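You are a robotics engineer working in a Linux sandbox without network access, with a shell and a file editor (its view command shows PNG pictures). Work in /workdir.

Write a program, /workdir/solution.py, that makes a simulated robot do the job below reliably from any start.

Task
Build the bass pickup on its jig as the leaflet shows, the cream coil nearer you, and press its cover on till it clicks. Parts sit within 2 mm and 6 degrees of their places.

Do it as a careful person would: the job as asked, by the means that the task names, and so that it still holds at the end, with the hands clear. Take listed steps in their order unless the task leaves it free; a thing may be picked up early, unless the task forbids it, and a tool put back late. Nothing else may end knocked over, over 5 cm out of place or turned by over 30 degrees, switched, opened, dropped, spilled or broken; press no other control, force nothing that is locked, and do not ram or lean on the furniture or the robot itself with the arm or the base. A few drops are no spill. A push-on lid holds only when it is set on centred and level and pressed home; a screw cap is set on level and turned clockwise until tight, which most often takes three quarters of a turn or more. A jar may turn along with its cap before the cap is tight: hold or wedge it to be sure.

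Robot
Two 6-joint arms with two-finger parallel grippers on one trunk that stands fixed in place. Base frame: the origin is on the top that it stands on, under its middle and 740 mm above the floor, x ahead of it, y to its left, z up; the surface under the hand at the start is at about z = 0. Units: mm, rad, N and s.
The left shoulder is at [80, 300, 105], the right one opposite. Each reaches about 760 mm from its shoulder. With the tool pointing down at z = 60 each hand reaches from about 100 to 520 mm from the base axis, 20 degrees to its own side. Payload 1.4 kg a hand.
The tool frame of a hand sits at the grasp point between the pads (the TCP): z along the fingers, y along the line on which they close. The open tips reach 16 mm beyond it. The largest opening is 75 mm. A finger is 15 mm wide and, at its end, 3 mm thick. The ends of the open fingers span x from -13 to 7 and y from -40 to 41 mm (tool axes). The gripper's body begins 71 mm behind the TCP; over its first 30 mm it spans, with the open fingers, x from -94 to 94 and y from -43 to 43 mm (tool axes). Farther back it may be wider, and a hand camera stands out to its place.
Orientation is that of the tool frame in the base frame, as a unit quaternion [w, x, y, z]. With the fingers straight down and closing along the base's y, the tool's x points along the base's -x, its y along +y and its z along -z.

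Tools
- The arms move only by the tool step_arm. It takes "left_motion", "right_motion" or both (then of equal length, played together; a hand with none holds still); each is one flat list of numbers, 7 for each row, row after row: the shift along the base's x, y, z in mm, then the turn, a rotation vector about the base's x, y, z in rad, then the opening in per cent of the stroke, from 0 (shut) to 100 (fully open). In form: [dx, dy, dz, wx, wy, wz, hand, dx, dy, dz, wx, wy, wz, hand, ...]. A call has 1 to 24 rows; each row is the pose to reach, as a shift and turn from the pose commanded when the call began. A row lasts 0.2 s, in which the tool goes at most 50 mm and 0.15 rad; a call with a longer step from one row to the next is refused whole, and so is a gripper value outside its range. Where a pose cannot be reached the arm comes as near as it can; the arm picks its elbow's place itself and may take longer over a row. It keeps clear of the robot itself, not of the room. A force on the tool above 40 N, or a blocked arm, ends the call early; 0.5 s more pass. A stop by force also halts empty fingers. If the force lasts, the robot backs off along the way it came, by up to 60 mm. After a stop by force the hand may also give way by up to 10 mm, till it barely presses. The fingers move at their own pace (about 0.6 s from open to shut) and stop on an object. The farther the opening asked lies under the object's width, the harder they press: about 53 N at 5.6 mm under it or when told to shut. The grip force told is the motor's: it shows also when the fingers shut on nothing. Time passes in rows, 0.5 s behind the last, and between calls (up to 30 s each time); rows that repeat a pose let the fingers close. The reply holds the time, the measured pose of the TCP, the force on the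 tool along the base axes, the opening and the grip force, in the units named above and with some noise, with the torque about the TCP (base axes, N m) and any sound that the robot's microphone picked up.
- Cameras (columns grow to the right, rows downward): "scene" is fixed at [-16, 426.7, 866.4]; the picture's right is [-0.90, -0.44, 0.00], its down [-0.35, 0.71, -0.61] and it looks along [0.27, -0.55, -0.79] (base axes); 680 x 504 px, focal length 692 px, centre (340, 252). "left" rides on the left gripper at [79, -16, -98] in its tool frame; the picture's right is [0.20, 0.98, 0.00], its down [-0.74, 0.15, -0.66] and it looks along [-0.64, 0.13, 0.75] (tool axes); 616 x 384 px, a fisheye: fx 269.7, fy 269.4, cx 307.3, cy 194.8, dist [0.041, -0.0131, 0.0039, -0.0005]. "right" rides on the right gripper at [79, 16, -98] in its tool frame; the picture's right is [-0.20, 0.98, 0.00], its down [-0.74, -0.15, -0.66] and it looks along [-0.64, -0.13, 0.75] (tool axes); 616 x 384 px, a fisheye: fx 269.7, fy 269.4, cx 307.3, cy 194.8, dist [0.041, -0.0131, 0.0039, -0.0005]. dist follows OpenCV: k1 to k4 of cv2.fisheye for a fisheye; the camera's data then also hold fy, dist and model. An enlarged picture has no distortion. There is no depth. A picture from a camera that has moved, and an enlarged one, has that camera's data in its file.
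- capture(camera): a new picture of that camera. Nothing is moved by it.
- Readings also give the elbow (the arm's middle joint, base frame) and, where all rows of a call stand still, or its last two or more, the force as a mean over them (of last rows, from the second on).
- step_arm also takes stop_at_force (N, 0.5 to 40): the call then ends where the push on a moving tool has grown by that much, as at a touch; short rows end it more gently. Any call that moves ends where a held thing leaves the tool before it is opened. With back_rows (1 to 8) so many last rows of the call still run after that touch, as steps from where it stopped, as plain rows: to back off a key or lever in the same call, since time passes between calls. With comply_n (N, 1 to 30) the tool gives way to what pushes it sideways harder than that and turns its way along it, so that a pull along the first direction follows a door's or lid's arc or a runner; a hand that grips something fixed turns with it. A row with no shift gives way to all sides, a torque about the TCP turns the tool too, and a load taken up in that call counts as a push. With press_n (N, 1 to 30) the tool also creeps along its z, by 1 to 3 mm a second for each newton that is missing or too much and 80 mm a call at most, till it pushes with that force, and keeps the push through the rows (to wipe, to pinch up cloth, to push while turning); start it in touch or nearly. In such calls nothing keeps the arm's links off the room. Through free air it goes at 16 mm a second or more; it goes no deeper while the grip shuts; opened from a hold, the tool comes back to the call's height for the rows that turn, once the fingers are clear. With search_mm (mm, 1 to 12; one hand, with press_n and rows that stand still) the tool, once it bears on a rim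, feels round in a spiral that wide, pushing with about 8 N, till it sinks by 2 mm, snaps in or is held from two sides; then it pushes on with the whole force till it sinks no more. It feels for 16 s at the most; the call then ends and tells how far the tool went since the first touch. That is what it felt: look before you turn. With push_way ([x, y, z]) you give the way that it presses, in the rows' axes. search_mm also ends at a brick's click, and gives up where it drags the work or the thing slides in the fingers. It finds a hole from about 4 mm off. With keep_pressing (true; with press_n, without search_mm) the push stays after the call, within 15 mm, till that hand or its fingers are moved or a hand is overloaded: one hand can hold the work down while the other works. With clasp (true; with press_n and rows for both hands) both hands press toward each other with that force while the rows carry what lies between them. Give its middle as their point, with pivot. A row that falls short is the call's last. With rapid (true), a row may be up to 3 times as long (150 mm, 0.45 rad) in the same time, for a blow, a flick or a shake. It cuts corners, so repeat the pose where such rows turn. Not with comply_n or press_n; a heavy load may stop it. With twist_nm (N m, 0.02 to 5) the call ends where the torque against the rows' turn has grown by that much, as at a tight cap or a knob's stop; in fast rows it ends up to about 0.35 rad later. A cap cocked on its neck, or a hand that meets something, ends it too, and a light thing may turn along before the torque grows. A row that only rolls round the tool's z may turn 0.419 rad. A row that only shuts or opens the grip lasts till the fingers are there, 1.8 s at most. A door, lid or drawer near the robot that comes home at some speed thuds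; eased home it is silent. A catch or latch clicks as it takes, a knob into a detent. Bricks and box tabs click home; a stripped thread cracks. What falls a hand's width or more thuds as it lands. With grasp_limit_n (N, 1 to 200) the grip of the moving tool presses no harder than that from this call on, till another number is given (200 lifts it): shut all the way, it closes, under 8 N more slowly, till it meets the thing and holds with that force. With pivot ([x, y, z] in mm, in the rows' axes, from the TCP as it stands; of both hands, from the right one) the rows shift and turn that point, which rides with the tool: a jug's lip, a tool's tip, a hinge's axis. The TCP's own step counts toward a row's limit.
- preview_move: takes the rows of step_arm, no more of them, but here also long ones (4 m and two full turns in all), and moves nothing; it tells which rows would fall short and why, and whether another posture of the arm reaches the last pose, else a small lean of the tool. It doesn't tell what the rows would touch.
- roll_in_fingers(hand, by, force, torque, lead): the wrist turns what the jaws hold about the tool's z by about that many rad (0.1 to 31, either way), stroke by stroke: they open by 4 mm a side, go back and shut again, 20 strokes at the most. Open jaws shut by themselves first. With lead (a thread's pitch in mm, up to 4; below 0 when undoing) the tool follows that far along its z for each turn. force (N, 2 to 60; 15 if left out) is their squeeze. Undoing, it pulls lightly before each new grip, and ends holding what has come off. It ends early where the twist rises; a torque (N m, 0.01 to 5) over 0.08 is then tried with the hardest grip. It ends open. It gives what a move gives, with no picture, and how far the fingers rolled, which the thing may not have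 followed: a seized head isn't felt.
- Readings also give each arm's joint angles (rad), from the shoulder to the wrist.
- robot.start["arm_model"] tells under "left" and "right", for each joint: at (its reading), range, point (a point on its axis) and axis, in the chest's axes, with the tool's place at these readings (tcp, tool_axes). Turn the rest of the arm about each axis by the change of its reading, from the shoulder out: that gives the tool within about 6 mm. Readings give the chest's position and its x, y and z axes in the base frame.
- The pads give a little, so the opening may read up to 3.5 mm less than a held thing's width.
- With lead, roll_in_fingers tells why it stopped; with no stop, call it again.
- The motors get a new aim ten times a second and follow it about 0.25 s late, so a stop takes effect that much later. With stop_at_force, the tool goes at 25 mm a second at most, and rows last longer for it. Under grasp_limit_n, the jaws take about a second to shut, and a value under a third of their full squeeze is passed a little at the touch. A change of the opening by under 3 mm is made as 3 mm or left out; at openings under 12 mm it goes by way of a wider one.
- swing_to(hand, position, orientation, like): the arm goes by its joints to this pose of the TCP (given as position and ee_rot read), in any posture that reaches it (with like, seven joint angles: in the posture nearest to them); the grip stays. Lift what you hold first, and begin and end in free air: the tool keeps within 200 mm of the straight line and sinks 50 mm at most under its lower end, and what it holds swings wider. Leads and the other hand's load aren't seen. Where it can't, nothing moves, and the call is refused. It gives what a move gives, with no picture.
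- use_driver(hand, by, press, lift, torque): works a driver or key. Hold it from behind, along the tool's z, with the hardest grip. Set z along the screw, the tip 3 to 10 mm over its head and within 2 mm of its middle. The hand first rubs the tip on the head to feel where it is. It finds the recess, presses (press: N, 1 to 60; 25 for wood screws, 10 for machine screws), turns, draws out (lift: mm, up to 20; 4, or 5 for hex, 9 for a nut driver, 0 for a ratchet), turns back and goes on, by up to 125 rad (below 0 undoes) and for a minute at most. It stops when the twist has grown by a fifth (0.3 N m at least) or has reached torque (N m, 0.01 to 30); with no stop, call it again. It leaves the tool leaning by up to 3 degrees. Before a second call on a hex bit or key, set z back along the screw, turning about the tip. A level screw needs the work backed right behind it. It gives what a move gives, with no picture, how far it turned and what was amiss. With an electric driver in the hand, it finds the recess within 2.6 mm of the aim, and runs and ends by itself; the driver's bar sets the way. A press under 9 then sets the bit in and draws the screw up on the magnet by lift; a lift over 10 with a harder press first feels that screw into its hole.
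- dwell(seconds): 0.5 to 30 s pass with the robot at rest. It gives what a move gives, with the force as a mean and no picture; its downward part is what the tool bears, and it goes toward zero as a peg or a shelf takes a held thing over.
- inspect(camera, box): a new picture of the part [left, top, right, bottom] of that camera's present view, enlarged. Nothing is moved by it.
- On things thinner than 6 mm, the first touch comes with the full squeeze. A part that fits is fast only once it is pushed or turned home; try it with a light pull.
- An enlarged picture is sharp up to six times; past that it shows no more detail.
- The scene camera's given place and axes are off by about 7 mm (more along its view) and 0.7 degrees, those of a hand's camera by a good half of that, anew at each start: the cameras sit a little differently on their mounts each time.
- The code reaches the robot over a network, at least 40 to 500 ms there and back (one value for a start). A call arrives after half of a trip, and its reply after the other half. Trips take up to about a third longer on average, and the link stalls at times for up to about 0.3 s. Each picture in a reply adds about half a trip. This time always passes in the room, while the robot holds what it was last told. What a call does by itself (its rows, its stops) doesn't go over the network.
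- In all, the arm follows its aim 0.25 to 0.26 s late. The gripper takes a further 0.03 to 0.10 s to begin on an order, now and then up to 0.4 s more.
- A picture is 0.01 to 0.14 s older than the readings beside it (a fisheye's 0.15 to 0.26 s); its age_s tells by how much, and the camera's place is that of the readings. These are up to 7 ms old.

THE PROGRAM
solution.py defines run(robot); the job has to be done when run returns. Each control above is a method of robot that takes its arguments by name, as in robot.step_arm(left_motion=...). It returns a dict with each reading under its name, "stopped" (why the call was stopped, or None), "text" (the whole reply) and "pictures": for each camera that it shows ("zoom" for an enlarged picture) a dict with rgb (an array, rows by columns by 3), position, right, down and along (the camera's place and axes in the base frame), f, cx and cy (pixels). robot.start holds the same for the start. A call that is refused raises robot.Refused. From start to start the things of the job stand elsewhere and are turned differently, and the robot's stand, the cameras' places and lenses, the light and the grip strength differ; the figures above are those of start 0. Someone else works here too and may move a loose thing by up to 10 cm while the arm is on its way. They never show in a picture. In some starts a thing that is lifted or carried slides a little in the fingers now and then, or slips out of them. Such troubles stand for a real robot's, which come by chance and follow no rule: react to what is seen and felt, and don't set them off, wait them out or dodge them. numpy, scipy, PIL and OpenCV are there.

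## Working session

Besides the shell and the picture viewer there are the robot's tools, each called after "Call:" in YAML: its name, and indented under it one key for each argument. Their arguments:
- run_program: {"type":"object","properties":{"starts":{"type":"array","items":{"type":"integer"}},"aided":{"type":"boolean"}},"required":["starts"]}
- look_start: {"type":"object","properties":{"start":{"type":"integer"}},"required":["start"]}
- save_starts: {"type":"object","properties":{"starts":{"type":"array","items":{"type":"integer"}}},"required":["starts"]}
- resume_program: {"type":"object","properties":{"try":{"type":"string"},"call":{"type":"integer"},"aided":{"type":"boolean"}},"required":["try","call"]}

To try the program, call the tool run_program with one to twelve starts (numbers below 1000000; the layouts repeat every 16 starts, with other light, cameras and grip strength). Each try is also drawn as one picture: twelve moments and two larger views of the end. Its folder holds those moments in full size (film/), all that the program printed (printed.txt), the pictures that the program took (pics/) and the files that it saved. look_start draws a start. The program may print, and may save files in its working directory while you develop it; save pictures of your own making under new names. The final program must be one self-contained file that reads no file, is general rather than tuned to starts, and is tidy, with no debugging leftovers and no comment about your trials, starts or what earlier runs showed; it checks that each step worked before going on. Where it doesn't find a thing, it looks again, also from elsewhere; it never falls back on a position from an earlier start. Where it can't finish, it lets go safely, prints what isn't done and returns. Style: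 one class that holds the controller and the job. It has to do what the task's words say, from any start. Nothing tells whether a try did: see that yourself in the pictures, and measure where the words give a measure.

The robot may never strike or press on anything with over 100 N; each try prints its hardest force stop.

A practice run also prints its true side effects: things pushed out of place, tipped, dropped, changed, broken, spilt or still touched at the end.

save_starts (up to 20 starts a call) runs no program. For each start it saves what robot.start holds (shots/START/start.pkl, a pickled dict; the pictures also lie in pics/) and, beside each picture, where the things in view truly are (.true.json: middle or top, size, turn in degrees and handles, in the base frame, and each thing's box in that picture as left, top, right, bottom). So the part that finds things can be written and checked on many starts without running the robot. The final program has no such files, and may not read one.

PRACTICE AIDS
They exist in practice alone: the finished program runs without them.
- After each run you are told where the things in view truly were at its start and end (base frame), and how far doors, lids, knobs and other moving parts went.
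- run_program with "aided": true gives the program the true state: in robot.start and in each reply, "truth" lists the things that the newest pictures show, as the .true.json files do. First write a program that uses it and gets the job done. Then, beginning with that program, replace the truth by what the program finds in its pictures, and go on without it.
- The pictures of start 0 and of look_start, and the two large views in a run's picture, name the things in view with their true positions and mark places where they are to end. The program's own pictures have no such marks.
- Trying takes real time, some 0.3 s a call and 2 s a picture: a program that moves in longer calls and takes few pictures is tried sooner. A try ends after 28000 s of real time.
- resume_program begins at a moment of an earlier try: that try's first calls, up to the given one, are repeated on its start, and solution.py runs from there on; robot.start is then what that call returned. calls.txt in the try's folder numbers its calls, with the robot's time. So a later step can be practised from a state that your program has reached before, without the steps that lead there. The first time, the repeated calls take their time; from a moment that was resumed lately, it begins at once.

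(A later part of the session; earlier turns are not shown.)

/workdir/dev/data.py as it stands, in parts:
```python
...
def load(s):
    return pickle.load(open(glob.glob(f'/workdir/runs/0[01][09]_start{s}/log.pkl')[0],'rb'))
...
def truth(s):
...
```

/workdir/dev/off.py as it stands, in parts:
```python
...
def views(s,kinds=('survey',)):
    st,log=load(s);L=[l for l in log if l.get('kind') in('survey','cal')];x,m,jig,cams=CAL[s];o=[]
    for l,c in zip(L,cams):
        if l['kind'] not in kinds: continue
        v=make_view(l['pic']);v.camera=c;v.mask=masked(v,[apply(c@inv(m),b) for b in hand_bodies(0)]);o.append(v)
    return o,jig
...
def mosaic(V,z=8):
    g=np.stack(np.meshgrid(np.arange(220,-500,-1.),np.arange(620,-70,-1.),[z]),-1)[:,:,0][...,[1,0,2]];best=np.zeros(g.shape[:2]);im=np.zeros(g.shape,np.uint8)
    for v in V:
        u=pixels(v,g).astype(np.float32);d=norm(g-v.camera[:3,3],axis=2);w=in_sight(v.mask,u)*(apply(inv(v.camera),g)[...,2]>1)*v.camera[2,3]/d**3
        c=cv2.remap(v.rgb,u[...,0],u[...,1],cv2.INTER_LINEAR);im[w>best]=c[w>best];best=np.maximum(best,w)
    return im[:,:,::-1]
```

```bash
cd /workdir; cat dev/kin.py dev/data.py dev/off.py
```

```text
import numpy as np
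from scipy.spatial.transform import Rotation as Rot
def q2R(q): return Rot.from_quat([q[1],q[2],q[3],q[0]]).as_matrix()
DOWN=np.diag([-1.,1,-1])
def Rz(a): return Rot.from_euler('z',a,degrees=True).as_matrix()
def Ry(a): return Rot.from_euler('y',a,degrees=True).as_matrix()
def Rx(a): return Rot.from_euler('x',a,degrees=True).as_matrix()
def T(R=np.eye(3),p=(0,0,0)):
    M=np.eye(4);M[:3,:3]=R;M[:3,3]=p;return M
def expm(w): return Rot.from_rotvec(w).as_matrix()
def logm(R): return Rot.from_matrix(R).as_rotvec()
J=[0,1,3,4,5,6]
class Arm:
    def __init__(s,start,h):
        m=start['arm_model'][h]
        s.at=np.array(m['at'])[J]; s.rng=np.array(m['range'])[J]
        s.pt=np.array(m['point'])[J]+[0,0,105]; s.ax=np.array(m['axis'])[J]; s.ax/=np.linalg.norm(s.ax,axis=1)[:,None]
        A=np.array(m['tool_axes']).T; U,_,V=np.linalg.svd(A)
        s.M=T(U@V,np.array(m['tcp'])+[0,0,105])
    def chain(s,q):
        G=np.eye(4);pts=[];axs=[];Gs=[]
        for i in range(6):
            pts.append(G[:3,:3]@s.pt[i]+G[:3,3]);axs.append(G[:3,:3]@s.ax[i])
            R=expm(s.ax[i]*(q[i]-s.at[i]));G=G@T(R,s.pt[i]-R@s.pt[i]);Gs.append(G)
        return G@s.M,np.array(pts),np.array(axs),Gs
    def fk(s,q): return s.chain(q)[0]
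    def ik(s,M,q):
        q=np.array(q,float)
        for it in range(40):
            F,p,a,_=s.chain(q)
            e=np.r_[M[:3,3]-F[:3,3],200*logm(M[:3,:3]@F[:3,:3].T)]
            if np.abs(e).max()<1e-3: break
            Jm=np.vstack([np.cross(a,F[:3,3]-p).T,200*a.T])
            d=np.linalg.solve(Jm.T@Jm+np.eye(6)*1.0,Jm.T@e)
            q+=d*min(1,0.4/np.abs(d).max())
        return q,np.abs(e).max()
class Drv:
    def __init__(s,robot,h='right'):
        s.r=robot;s.h=h;s.last=robot.start;s.log=[]
        s.cmd=s.pose();s.g=100
    def pose(s): return T(q2R(s.last[s.h+'_ee_rot']),s.last[s.h+'_position'])
    def go(s,M,g=None,v=35,hold=1,**kw):
        if g is not None: s.g=g
        d=M[:3,3]-s.cmd[:3,3]; w=logm(M[:3,:3]@s.cmd[:3,:3].T)
        n=int(max(np.linalg.norm(d)/v,np.linalg.norm(w)/0.14))+1
        if n+hold>24:
            s.go(T(expm(w/2)@s.cmd[:3,:3],s.cmd[:3,3]+d/2),v=v,hold=0); return s.go(M,v=v,hold=hold,**kw)
        rows=[]
        for i in list(range(1,n+1))+[n]*hold: rows+=list(d*i/n)+list(w*i/n)+[s.g]
        r=s.r.step_arm(**{s.h+'_motion':[float(x) for x in rows]},**kw)
        s.cmd=M.copy();s.last=r;r['cmd']=M.copy();r.pop('truth',None);s.log.append(r)
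        ex=[l for l in r['text'].split('\n') if not l.startswith(('t:','left_','right_','chest','right joints allow','left joints allow'))]
        if ex or r['stopped']: print('!!',r['stopped'],ex)
        return r
    def look(s,box):
        r=s.r.inspect(camera=s.h,box=[float(b) for b in box]);p=r['pictures']['zoom']
        s.log.append({'pic':p,'reading':s.last,'box':box,'truth':r.get('truth')});return p
def goq(D,A,M,g=None,hold=1):
    if g is not None: D.g=g
    q0,_=A.ik(D.cmd,np.array(D.last[D.h+'_joint angles'])[J]);q1,e=A.ik(M,q0)
    if e>0.1 or (q1<A.rng[:,0]).any() or (q1>A.rng[:,1]).any(): print('skip',np.round(M[:3,3]),np.round(q1,2));return False
    n=1
    while 1:
        P=[A.fk(q0+(q1-q0)*i/n) for i in range(n+1)]
        if all(np.linalg.norm(a[:3,3]-b[:3,3])<46 and np.linalg.norm(logm(a[:3,:3]@b[:3,:3].T))<0.14 for a,b in zip(P,P[1:])): break
        n+=1
    P=P[1:]+[P[-1]]*hold
    while P:
        c,P=P[:18],P[18:];rows=[]
        for m in c: rows+=list(m[:3,3]-D.cmd[:3,3])+list(logm(m[:3,:3]@D.cmd[:3,:3].T))+[D.g]
        r=D.r.step_arm(**{D.h+'_motion':[float(x) for x in rows]});D.cmd=c[-1];D.last=r;r['cmd']=c[-1];r.pop('truth',None);D.log.append(r)
        ex=[l for l in r['text'].split('\n') if not l.startswith(('t:','left_','right_','chest','right joints allow','left joints allow'))]
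        if ex or r['stopped']: print('!!',np.round(M[:3,3]),r['stopped'],ex)
    return True
import pickle,glob,json
def load(s):
    return pickle.load(open(glob.glob(f'/workdir/runs/0[01][09]_start{s}/log.pkl')[0],'rb'))
import numpy as np
NAMES={'base plate':'plate','bar magnet':'magnet','maple spacer':'spacer','cream coil':'cream','black coil':'black','pole piece':'pole','pickup cover':'cover'}
def truth(s):
    out=[]
    def add(ts):
        for t in ts or []:
            if not any(o['name']==t['name'] and np.linalg.norm(np.subtract(o['centre'],t['centre']))<6 for o in out): out.append(t)
    st,log=load(s);add(st['truth'])
    for l in log: add(l.get('truth'))
    for k in (s%16,s%16+16):
        for f in glob.glob(f'/workdir/shots/{k}/pics/*.true.json'): add(json.load(open(f))['things'])
    return out
import sys,time,pickle; sys.path.insert(0,'/workdir/dev')
from data import *
exec(open('/workdir/dev/src/a_head.py').read())
np.set_printoptions(precision=2,suppress=True,linewidth=200)
CAL=pickle.load(open('/workdir/dev/t4.pkl','rb'));TR=pickle.load(open('/workdir/dev/truth.pkl','rb'))
def hand_bodies(w):
    sec=[((-5.5,5.8),2.8,0),((-30,6),7.7,-29),((-60,6.3),19,-56),((-97,7),27,-70),((-97,8),28,-82)]
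    o=[]
    for s in (-1,1):
        P=[[(x,s*(w/2+v),z) for x in xs for v in (0,t)] for xs,t,z in sec]
        o+=[np.array(a+b) for a,b in zip(P,P[1:])]
    return o+[np.array(list(product((-92,9),(-45,45),(-75,-100))),float)]
def views(s,kinds=('survey',)):
    st,log=load(s);L=[l for l in log if l.get('kind') in('survey','cal')];x,m,jig,cams=CAL[s];o=[]
    for l,c in zip(L,cams):
        if l['kind'] not in kinds: continue
        v=make_view(l['pic']);v.camera=c;v.mask=masked(v,[apply(c@inv(m),b) for b in hand_bodies(0)]);o.append(v)
    return o,jig
def draw(v,items,k=1):
    im=cv2.resize(v.rgb[:,:,::-1].astype(np.uint8),None,fx=k,fy=k,interpolation=cv2.INTER_CUBIC)
    for P,E,col in items:
        if callable(E): E=E(inv(P)@v.camera)
        for p in visible_edges(v,P,E,v.mask)[2]: cv2.circle(im,tuple(np.rint(((p+.5)*k-.5)*16).astype(int)),12,col,-1,cv2.LINE_AA,4)
    return im
def mosaic(V,z=8):
    g=np.stack(np.meshgrid(np.arange(220,-500,-1.),np.arange(620,-70,-1.),[z]),-1)[:,:,0][...,[1,0,2]];best=np.zeros(g.shape[:2]);im=np.zeros(g.shape,np.uint8)
    for v in V:
        u=pixels(v,g).astype(np.float32);d=norm(g-v.camera[:3,3],axis=2);w=in_sight(v.mask,u)*(apply(inv(v.camera),g)[...,2]>1)*v.camera[2,3]/d**3
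        c=cv2.remap(v.rgb,u[...,0],u[...,1],cv2.INTER_LINEAR);im[w>best]=c[w>best];best=np.maximum(best,w)
    return im[:,:,::-1]
```

```bash
cd /workdir; cat dev/t4.py; echo ------; cat dev/t11.py; echo -----; cat dev/t7.py; echo ----; cat dev/survey_script.py; echo; cat dev/t9.py
```

```text
import sys,time,pickle; sys.path.insert(0,'/workdir/dev')
from data import *
exec(open('dev/src/a_head.py').read())
from kin import Arm,q2R,J
np.set_printoptions(precision=2,suppress=True,linewidth=200)
V=np.array([[5.43,-.03,-1.96],[5.67,2.77,-.84],[5.93,7.65,-29.06],[6.3,26.72,-75.12],[-5.18,.08,-1.64],[-17.75,.09,-15.49],[-34.17,1.2,-33.59]])
def fingers(w):
    o=[]
    for s in (-1,1):
        f=[strut(V[1],V[2],16),strut(V[2],V[2]+.75*(V[3]-V[2]),14),strut(V[0]*.8+V[1]*.2,V[0]*.2+V[1]*.8,2)]
        if w>(10 if s<0 else 70): f+=[strut(V[0],V[4],6),strut(V[4],V[5],8),strut(V[5],V[6],12)]
        f=np.vstack(f);f[:,1]+=w/2;f[:,[1,4]]*=s;o.append(f)
    return np.vstack(o)
E=jig_edges();out={}
def root(info,floor): return np.linalg.cholesky(np.linalg.inv(np.linalg.inv(info+np.eye(6)*1e-3)+np.diag(floor**2))).T
for s in range(32,48):
    st,log=load(s);L=[l for l in log if l.get('kind') in('survey','cal')];A=Arm(st,'right')
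    hand=lambda r:frame(q2R(r['right_ee_rot']),r['right_position'])
    Vs=[make_view(l['pic']) for l in L];bel=inv(hand(L[0]['reading'])@shift(z=16))@Vs[0].camera
    for v,l in zip(Vs,L): v.q=A.ik(hand(l['reading']),np.array(l['reading']['right_joint angles'])[J])[0]
    F=[l for l in log if l.get('kind')=='finger'];fo=[];mount=bel
    for j in (4,1,0):
        v=make_view(F[j]['pic']);v.camera=mount;M=fingers(F[j]['reading']['right_opening'] if j else -2.22);P=np.eye(4)
        if j==4: P=slide_onto(v,P,M,v.mask,60,np.arange(.88,1.13,.02))
        r=fit_edges(v,P,M,spread(4,4,.4,.4),reach=6 if j==4 else 3);mount=inv(r.pose)@mount;fo.append((inv(mount),root(r.information*4,spread(.03,.03,.05,.05)),r.share))
    sc,P=match_outline(Vs[10],E,16,1,(.95,1,1.05))[0];Jg=fit_edges(Vs[10],P,E,spread(10,10,4,5),reach=9).pose
    Jg=shift(*Jg[:2,3])@turn(heading(Jg));x=np.zeros(14)
    cam=lambda q,x:A.fk(q+np.r_[0,x[:5]])@shift(z=16)@nudge(bel,x[5:11])
    jig=lambda x:nudge(Jg,[x[11],x[12],0,0,0,x[13]])
    for it in range(2):
        obs=[]
        for v in Vs:
            v.camera=cam(v.q,x);P=jig(x)
            if len(visible_edges(v,P,E,v.mask)[0])<120: continue
            if it==0: P=slide_onto(v,P,E,v.mask,44,(.95,1,1.05))
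            r=fit_edges(v,P,E,spread(10,10,4,5),reach=9 if it==0 else 3)
            if r.share>.8: obs.append((v.q,inv(v.camera)@r.pose,root(r.information,spread(.6,.4,.15,.15))))
        def res(x): return np.concatenate([W@offset(cam(q,x)@C,jig(x)) for q,C,W in obs]+[W@offset(nudge(bel,x[5:11])@C,np.eye(4)) for C,W,_ in fo]+[x[:5]/np.radians([.4,1,1.3,1.3,3]),x[5:8]/5,x[8:11]/.006])
        r=least_squares(res,x,x_scale='jac',loss='soft_l1');x=r.x
    raw=np.array([offset(cam(q,x)@C,jig(x)) for q,C,W in obs])*[1,1,1,57,57,57]
    m=nudge(bel,x[5:11]);cov=np.sqrt(np.diag(np.linalg.inv(r.jac.T@r.jac)))
    print(s,len(obs),'off',np.degrees(x[:5]),'mount',m[:3,3],np.degrees(x[8:11]),'jig',jig(x)[:2,3],'%.1f'%heading(jig(x)),'rms',raw.std(0)[:3],'f',[round(float(f[2]),2) for f in fo],np.abs(r.fun[-29:-11]).max().round(1))
    out[s]=(x,m,jig(x),[cam(v.q,x) for v in Vs])
    if s in (33,40,46):
        st,log=pickle.load(open(f'runs/011_start{s}/log.pkl','rb'))
        for l in log:
            if l.get('kind') in('tpic','zpic'):
                v=make_view(l['pic']);q=A.ik(hand(l['reading']),np.array(l['reading']['right_joint angles'])[J])[0];v.camera=cam(q,x)
                r=fit_edges(v,jig(x),E,spread(2,2,.3,.3),reach=6);G=v.camera@inv(m);print('   ',l['kind'],'kin z %.2f'%(G[2,3]-16),'vis',(inv(r.pose)@G)[:3,3]-[0,0,16],r.share)
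print(cov*np.r_[[57]*5,1,1,1,57,57,57,1,1,57])
pickle.dump(out,open('dev/t4.pkl','wb'))
------
exec(open('/workdir/dev/off.py').read())
LO=np.array([-70,-480]);N=(640,670)
def steel_map(V,z):
    g=np.stack(np.meshgrid(np.arange(N[0])+LO[0],np.arange(N[1])+LO[1],[z]),-1)[:,:,0].astype(np.float32);tot=np.zeros(g.shape[:2]);W=tot+1e-3
    for v in V:
        X=apply(inv(v.camera),g);u=project(v,X).astype(np.float32);c=(v.camera[2,3]-z)/norm(X,axis=2)
        w=cv2.GaussianBlur(cv2.erode(in_sight(v.mask,u).astype(np.float32),np.ones((9,9))),(0,0),2)*c**5
        st=np.sqrt(np.clip((1.5*v.rgb.min(2)-.5*v.rgb.max(2))/LV,0,2.2))
        tot+=w*cv2.remap(st,u[...,0],u[...,1],cv2.INTER_LINEAR);W+=w
    return (tot/W).astype(np.float32),W
def blob(S,yaw,half):
    k=np.arange(-22,23);x,y=np.meshgrid(k,k);c,s=np.cos(yaw),np.sin(yaw);a,b=x*c+y*s,y*c-x*s
    d=np.hypot(np.maximum(np.abs(a)-half,0),b);f=lambda m:cv2.filter2D(S,-1,(m/m.sum()).astype(np.float32))
    ringm=(d>6.5)&(d<9.5);sec=[ringm&m for m in ((a>half)&(a-half>np.abs(b)),(a<-half)&(-a-half>np.abs(b)),b>=np.abs(a)-half,-b>=np.abs(a)-half)]
    o=np.array([f(m) for m in sec]);inner=np.minimum(f((d<3.2)&(a>=0)),f((d<3.2)&(a<=0)))
    return inner-.5*o.max(0)-.5*o.mean(0)
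for s in range(32,48):
    t=time.time();V,jig=views(s);LV=np.median([np.median(v.rgb.mean(2)[v.mask==0]) for v in V]);R=[]
    for z in (24,32,7,15):
        S,W=steel_map(V,z)
        R.append((blob(S,0,0) if z>20 else np.max([blob(S,a,7.5) for a in np.arange(0,3.1,np.pi/8)],0))*np.minimum(W/.1,1))
    R=np.array(R);B=R.max(0);K=R.argmax(0);T=np.array([o['centre'] for o in TR[s] if o['name']=='pole piece']);o=[];got=0
    oth=[(shift(*q['centre'])@turn(q['yaw']),np.array(q['size'][:2])/2+8) for q in TR[s] if NAMES.get(q['name'],'pole')!='pole']+[(jig,[76,46])]
    for i in range(40):
        r,c=np.unravel_index(B.argmax(),B.shape);p=np.r_[LO+[c,r],0];b=B[r,c];cv2.circle(B,(int(c),int(r)),16,-1,-1)
        d=norm(T[:,:2]-p[:2],axis=1);z=(24,32,7,15)[K[r,c]]
        if b<.08: break
        if d.min()<(26 if s in(38,40,32) else 16): tz=T[d.argmin(),2];o.append('%.2f'%b+('' if abs(z-(tz+12 if tz>6 else 7))<2 else '!%d'%z));got+=1
        elif not any((np.abs(apply(inv(P),p)[:2])<h).all() for P,h in oth) and len(o)<12: o.append('[%.2f %d,%d,%d]'%(b,*p[:2],z))
    print(s%16,got,*o)
print(time.time()-t)
-----
exec(open('/workdir/dev/off.py').read())
R=pickle.load(open('dev/t6.pkl','rb'))
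for name,tn in (('plate',['plate']),('coil',['cream']),('coil',['black']),('cover',['cover']),('magnet',['magnet']),('spacer',['spacer'])):
  print('==',name,tn)
  for s in range(32,48):
    out,jc=R[s];T=[o for o in TR[s] if NAMES.get(o['name']) in tn];Ta=[o for o in TR[s] if NAMES.get(o['name']) in (('cream','black') if name=='coil' else tn)]
    ok=lambda c,T:any(norm(c[3][:2,3]-o['centre'][:2])<(22 if s in(38,40) else 16) and abs((heading(c[3])-o['yaw']+90)%180-90)<12 for o in T)
    C=[c for c in out if c[0]==name];g=sorted([c for c in C if ok(c,T)],key=lambda c:-c[4]*c[5]);b=sorted([c for c in C if not ok(c,Ta)],key=lambda c:-c[4]*c[5])
    f=lambda c:'%.2f/%.2f/%d(%d %d %d)'%(c[2],c[4],c[5],*c[6])
    if s%2==0 or name=='plate': print(s%16,len(g),*map(f,g[:2]),'| F',*map(f,b[:2]))
----
import sys,pickle,time; sys.path.insert(0,'/workdir/dev')
from kin import *
def run(robot):
    D=Drv(robot); A=Arm(robot.start,'right')
    L=Drv(robot,'left'); L.go(T(Rz(30)@DOWN,[280,430,150]))
    mag=[t for t in robot.start['truth'] if t['name']=='bar magnet'][0]
    jig=np.array(mag['centre'])+Rz(mag['yaw']+90)@[-111,-105,0]
    S=[130,0,486,300]
    for r,az,z,tilt in ((370,-8,150,14),(370,20,150,14),(370,45,150,14),(330,66,140,5),(190,98,135,0),(200,55,135,0),(200,10,135,0),(290,-5,135,0),(290,35,135,0)):
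        M=T(Rz(az)@Ry(-tilt)@DOWN,np.array([60,-300,z])+Rz(az)@[r,0,0])
        if goq(D,A,M,0): D.look(S);D.log[-1]['kind']='survey'
    def at(out,z,yaw,ty=0,tx=0): return T(Rz(yaw)@Ry(ty)@Rx(tx)@DOWN,np.r_[jig[:2],z]+Rz(yaw)@[out,0,0])
    for p in ((25,95,-45),(25,80,0),(10,80,45,-15),(15,80,90),(15,80,130,0,-10)):
        if goq(D,A,at(*p),0): D.look(S);D.log[-1]['kind']='cal'
    goq(D,A,at(-45,60,0))
    for g in (0,20,45,70,100):
        goq(D,A,at(-45,60,0),g,hold=3);D.look([180,80,436,330]);D.log[-1]['kind']='finger'
    pickle.dump((robot.start,D.log),open('log.pkl','wb'))

exec(open('/workdir/dev/off.py').read())
from kin import Arm,J
st,log=load(33);A=Arm(st,'right');m=CAL[33][1].copy();m[:3,3]=[79,16,-114]
DOWN=np.diag([-1.,1,-1,1])
G=np.array([(x,y,20) for x in range(-40,560,20) for y in range(-460,160,20)],float);r=norm(G[:,:2]-[60,-300],axis=1)
G=G[(r>75)&(r<610)&(norm(G[:,:2],axis=1)>65)&~((G[:,0]<150)&(G[:,1]<-290))&~((G[:,0]<100)&(G[:,1]<-200))&~((G[:,0]<60)&(G[:,1]>0))]
C=[]
for r in (170,210,250,290,330,370,410,440):
  for rel in (-105,-75,-45,0,45,75,105):
    for tilt in (0,10,20):
      for z in (170,150,135,120):
        H=shift(60+r,-300,z)@turn(0,-tilt)@turn(rel)@DOWN
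        q,e=A.ik(H@shift(z=-16),np.array([0,.4,1.4,1.3,1.57,-np.radians(rel)*-1]))
        if e<.1 and (q>A.rng[:,0]+.05).all() and (q<A.rng[:,1]-.05).all(): break
      else: continue
      for az in range(-20,121,10):
        Ha=shift(60,-300)@turn(az)@shift(-60,300)@H
        pts=apply(Ha,[[0,0,0],[95,16,-115],[-97,45,-75],[-97,-45,-75],[-44,0,-180]])
        if norm(pts[:,:2],axis=1).min()<115 or Ha[0,3]>490 or norm(pts[:,:2]-[60,-300],axis=1).min()<105: continue
        v=Record(camera=Ha@m,f=325.7,centre=np.array([306.,399]),mask=np.zeros((616,616),np.uint8));v.mask=masked(v,[apply(Ha,b) for b in hand_bodies(0)],20)
        u=pixels(v,G);ok=in_sight(v.mask,u)&(u>25).all(1)&(u<590).all(1);d=G-v.camera[:3,3];D=norm(d,axis=1);c=-d[:,2]/D
        C.append(((r,az,rel,tilt,z),ok*np.clip((325*c/D-.55)/.45,0,1)))
Q=np.array([c[1] for c in C]);print(A.rng.T,len(C))
def val(S): 
    s=np.sort(Q[S],0)[::-1];return (np.sqrt(s[0]).sum()+.6*np.sqrt(s[1]).sum()) if len(S)>1 else s.sum()
for N in (10,12):
    S=[]
    for i in range(N): S.append(max(range(len(C)),key=lambda k:val(S+[k])))
    for rep in range(3):
        for i in range(N): S[i]=max(range(len(C)),key=lambda k:val(S[:i]+S[i+1:]+[k]))
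    s=np.sort(Q[S],0)[::-1];print(N,sorted([C[k][0] for k in S],key=lambda c:c[1]),(s[0]>.3).mean(),(s[1]>.3).mean(),(s[1]>0).mean(),G[s[0]<.3][:,:2].astype(int).tolist())
```

View /workdir/start0/pics/000_scene.png

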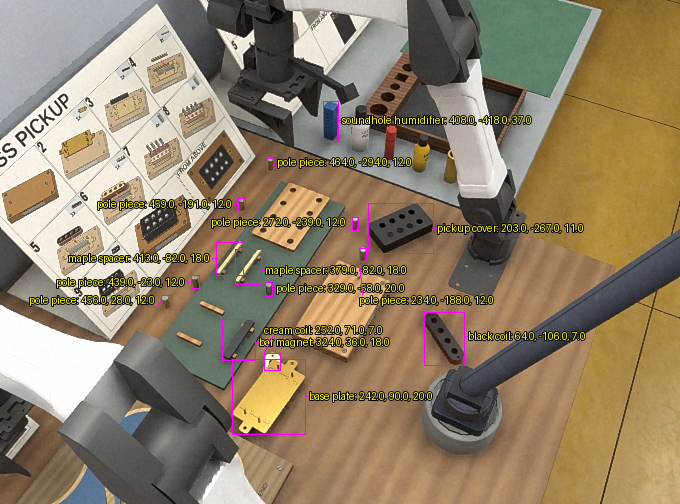

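```bash
cd /workdir; python3 - <<'E'
import pickle
T=pickle.load(open('dev/truth.pkl','rb'))
for s in sorted(T):
    print('==',s-32)
    for t in T[s]:
        print('  ',{k:v for k,v in t.items() if k!='box'})
    break
for s in sorted(T):
    print(s-32,' | '.join(f"{t['name'].split()[0][:5]} {t['centre'][0]:.0f},{t['centre'][1]:.0f},{t['centre'][2]:.0f}" for t in T[s] if t['name'].split()[0] in('base','bar','cream','black','pole','pickup')))
E
```

```text
== 0
   {'name': 'base plate', 'centre': [242.0, 90.0, 20.0], 'size': [124.0, 54.0, 14.0], 'yaw': 85.0, 'tilt': 0, 'foot_top_z': [13.0, 27.0]}
   {'name': 'bar magnet', 'centre': [324.0, 36.0, 18.0], 'size': [68.0, 12.0, 6.0], 'yaw': -90.0, 'tilt': 0, 'foot_top_z': [15.0, 21.0]}
   {'name': 'maple spacer', 'centre': [413.0, -82.0, 18.0], 'size': [68.0, 5.0, 6.0], 'yaw': -90.0, 'tilt': 0, 'foot_top_z': [15.0, 21.0]}
   {'name': 'maple spacer', 'centre': [379.0, -82.0, 18.0], 'size': [68.0, 5.0, 6.0], 'yaw': -90.0, 'tilt': 0, 'foot_top_z': [15.0, 21.0]}
   {'name': 'cream coil', 'centre': [252.0, 71.0, 7.0], 'size': [88.0, 22.0, 13.0], 'yaw': -64.0, 'tilt': 0, 'foot_top_z': [0.0, 13.0]}
   {'name': 'black coil', 'centre': [64.0, -106.0, 7.0], 'size': [88.0, 22.0, 13.0], 'yaw': -37.0, 'tilt': 0, 'foot_top_z': [0.0, 13.0]}
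   {'name': 'pole piece', 'centre': [272.0, -239.0, 12.0], 'size': [10.0, 10.0, 24.0], 'yaw': -26.0, 'tilt': 0, 'foot_top_z': [0.0, 24.0]}
   {'name': 'pole piece', 'centre': [439.0, -23.0, 12.0], 'size': [10.0, 10.0, 24.0], 'yaw': -8.0, 'tilt': 0, 'foot_top_z': [0.0, 24.0]}
   {'name': 'pole piece', 'centre': [329.0, -58.0, 20.0], 'size': [10.0, 10.0, 24.0], 'yaw': 172.0, 'tilt': 0, 'foot_top_z': [8.0, 32.0]}
   {'name': 'pole piece', 'centre': [459.0, -191.0, 12.0], 'size': [10.0, 10.0, 24.0], 'yaw': 145.0, 'tilt': 0, 'foot_top_z': [0.0, 24.0]}
   {'name': 'pole piece', 'centre': [464.0, -294.0, 12.0], 'size': [10.0, 10.0, 24.0], 'yaw': -3.0, 'tilt': 0, 'foot_top_z': [0.0, 24.0]}
   {'name': 'pole piece', 'centre': [410.0, 130.0, 12.0], 'size': [10.0, 10.0, 24.0], 'yaw': -104.0, 'tilt': 0, 'foot_top_z': [0.0, 24.0]}
   {'name': 'pole piece', 'centre': [456.0, 28.0, 12.0], 'size': [10.0, 10.0, 24.0], 'yaw': -163.0, 'tilt': 0, 'foot_top_z': [0.0, 24.0]}
   {'name': 'pole piece', 'centre': [234.0, -188.0, 12.0], 'size': [10.0, 10.0, 24.0], 'yaw': 55.0, 'tilt': 0, 'foot_top_z': [0.0, 24.0]}
   {'name': 'pickup cover', 'centre': [203.0, -267.0, 11.0], 'size': [96.0, 52.0, 22.0], 'yaw': 57.0, 'tilt': 0, 'foot_top_z': [0.0, 22.0]}
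   {'name': 'soundhole humidifier', 'centre': [408.0, -418.0, 37.0], 'size': [21.0, 21.0, 74.0], 'yaw': -90.0, 'tilt': 0, 'foot_top_z': [0.0, 74.0]}
   {'name': 'pickup parts board', 'centre': [367.0, -82.0, 8.0], 'size': [380.0, 124.0, 15.0], 'yaw': -90.0, 'tilt': 0, 'foot_top_z': [0.0, 15.0]}
   {'name': 'long tone bar', 'centre': [401.0, 605.0, 7.0], 'size': [133.0, 6.0, 14.0], 'yaw': 0.0, 'tilt': 0, 'foot_top_z': [0.0, 14.0]}
   {'name': 'string wax stick', 'centre': [290.0, -418.0, 34.0], 'size': [18.0, 18.0, 68.0], 'yaw': -90.0, 'tilt': 0, 'foot_top_z': [0.0, 68.0]}
   {'name': 'guitar polish bottle', 'centre': [349.0, -418.0, 45.0], 'size': [32.0, 32.0, 90.0], 'yaw': -90.0, 'tilt': 0, 'foot_top_z': [0.0, 90.0]}
0 base 242,90,20 | bar 324,36,18 | cream 252,71,7 | black 64,-106,7 | pole 272,-239,12 | pole 439,-23,12 | pole 329,-58,20 | pole 459,-191,12 | pole 464,-294,12 | pole 410,130,12 | pole 456,28,12 | pole 234,-188,12 | picku 203,-267,11 | picku 367,-82,8
1 base 165,-193,7 | bar 374,-14,18 | cream 294,-21,7 | black 135,-39,7 | pole 498,-358,12 | pole 394,81,12 | pole 508,-114,12 | pole 501,-215,12 | pole 503,-183,12 | pole 377,-354,12 | pole 189,-58,12 | pole 319,-273,12 | picku 190,-335,11 | picku 417,-132,8
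2 base 230,98,20 | bar 374,-14,18 | cream 292,53,7 | black 194,106,7 | pole 344,-104,12 | pole 437,-356,12 | pole 373,-256,20 | pole 275,-239,12 | pole 207,-254,12 | pole 145,-241,12 | pole 491,7,12 | pole 190,-95,12 | picku 287,-298,11 | picku 417,-132,8
3 base 201,64,7 | bar 417,2,18 | cream 144,-149,7 | black 319,81,7 | pole 294,-183,5 | pole 426,-354,12 | pole 421,-250,20 | pole 215,-23,12 | pole 412,-143,20 | pole 224,-181,12 | pole 338,-313,12 | pole 181,-320,12 | picku 323,-239,11 | picku 463,-115,8
4 base 439,87,19 | bar 374,36,18 | cream 310,70,7 | black 148,-152,7 | pole 419,-321,12 | pole 492,-205,12 | pole 227,-165,12 | pole 519,-84,12 | pole 238,115,12 | pole 246,-194,12 | pole 262,-239,12 | pole 280,-285,12 | picku 208,-270,11 | picku 417,-82,8
5 base 482,85,21 | bar 392,0,18 | cream 261,51,7 | black 153,68,7 | pole 278,-279,12 | pole 197,-41,12 | pole 282,-331,12 | pole 297,-21,12 | pole 240,-236,12 | pole 135,-14,12 | pole 406,-125,20 | pole 362,-372,12 | picku 187,-326,11 | picku 444,-114,8
6 base 439,-14,22 | bar 374,-14,18 | cream 190,-182,7 | black 311,37,7 | pole 274,-281,12 | pole 445,-384,12 | pole 407,-371,12 | pole 326,-232,12 | pole 254,47,12 | pole 209,-92,12 | pole 517,-159,12 | pole 175,-311,12 | picku 67,-108,11 | picku 417,-132,8
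7 base 440,-13,22 | bar 375,-15,18 | cream 82,-88,7 | black 160,59,7 | pole 322,-262,12 | pole 161,-62,12 | pole 369,-249,20 | pole 189,-99,12 | pole 446,-337,5 | pole 451,-363,12 | pole 369,-130,20 | pole 385,-159,20 | picku 212,-297,11 | picku 420,-132,8
8 base 150,15,7 | bar 374,-14,18 | cream 241,28,7 | black 175,-79,7 | pole 175,-140,12 | pole 502,-302,12 | pole 246,-267,12 | pole 495,-80,12 | pole 325,-245,12 | pole 482,73,12 | pole 489,-21,12 | pole 134,-207,12 | picku 187,-340,11 | picku 417,-132,8
9 base 177,62,20 | bar 374,36,18 | cream 277,77,7 | black 161,38,7 | pole 493,-265,5 | pole 206,-229,12 | pole 335,-22,12 | pole 248,-232,12 | pole 215,-68,12 | pole 364,-308,12 | pole 301,-187,12 | pole 506,68,12 | picku 125,-120,11 | picku 417,-82,8
10 base 133,7,14 | bar 374,-14,18 | cream 126,-151,7 | black 142,-39,7 | pole 368,-261,20 | pole 320,-138,12 | pole 509,-300,12 | pole 502,-204,12 | pole 391,-70,20 | pole 321,-235,12 | pole 374,-107,20 | pole 162,-192,12 | picku 247,-351,11 | picku 417,-132,8
11 base 461,-58,15 | bar 353,-62,18 | cream 75,-114,7 | black 163,-236,7 | pole 366,-339,20 | pole 187,-169,12 | pole 419,-433,12 | pole 505,-245,12 | pole 462,-236,20 | pole 266,-77,12 | pole 502,-361,12 | pole 248,-312,12 | picku 343,-424,11 | picku 400,-178,8
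12 base 454,-231,11 | bar 324,36,18 | cream 114,109,7 | black 98,-85,7 | pole 288,89,5 | pole 310,-211,20 | pole 387,32,20 | pole 166,-261,12 | pole 468,17,12 | pole 151,-185,12 | pole 226,66,12 | pole 272,-286,12 | picku 352,-347,11 | picku 367,-82,8
13 base 266,16,16 | bar 374,-14,18 | cream 298,34,7 | black 151,-34,7 | pole 460,-80,20 | pole 366,-250,20 | pole 345,-71,12 | pole 521,-99,12 | pole 169,-152,12 | pole 399,-371,12 | pole 508,30,12 | pole 524,-58,12 | picku 174,-227,11 | picku 417,-132,8
14 base 180,73,14 | bar 297,18,18 | cream 239,21,7 | black 86,-60,7 | pole 161,-11,12 | pole 226,-244,12 | pole 301,-103,20 | pole 127,-113,12 | pole 402,-278,20 | pole 157,-269,12 | pole 376,25,20 | pole 467,-139,12 | picku 223,-325,11 | picku 341,-100,8
15 base 185,16,7 | bar 274,-14,18 | cream 416,-259,7 | black 8,-88,7 | pole 351,-354,12 | pole 338,-78,20 | pole 110,-238,12 | pole 424,-78,12 | pole 16,-149,12 | pole 257,-248,20 | pole 309,-167,20 | picku 202,-297,11 | picku 317,-132,8 | pole -19,-149,12
```

```bash
cd /workdir; cat > /tmp/m.py <<'E'
exec(open('/workdir/dev/off.py').read())
ims=[]
for s in (32,34,36,37,42,43,45,47):
    V,jig=views(s);m=mosaic(V).copy();cv2.putText(m,str(s%16),(5,25),0,1,(0,0,255),2);ims.append(cv2.resize(m,None,fx=.68,fy=.68,interpolation=cv2.INTER_AREA))
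cv2.imwrite('v/m.png',np.vstack([np.hstack(ims[:4]),np.hstack(ims[4:])]))
E
python3 /tmp/m.py; ls runs; du -sh runs shots
```

```text
002_start1
003_start4
005_start8
006_start8
007_start1
007_start17
007_start4
008_start3
009_start32
009_start33
009_start34
009_start35
009_start36
009_start37
009_start38
009_start39
010_start40
010_start41
010_start42
010_start43
010_start44
010_start45
010_start46
010_start47
011_start33
011_start40
011_start46
012_start0
1.1G	runs
115M	shots
```

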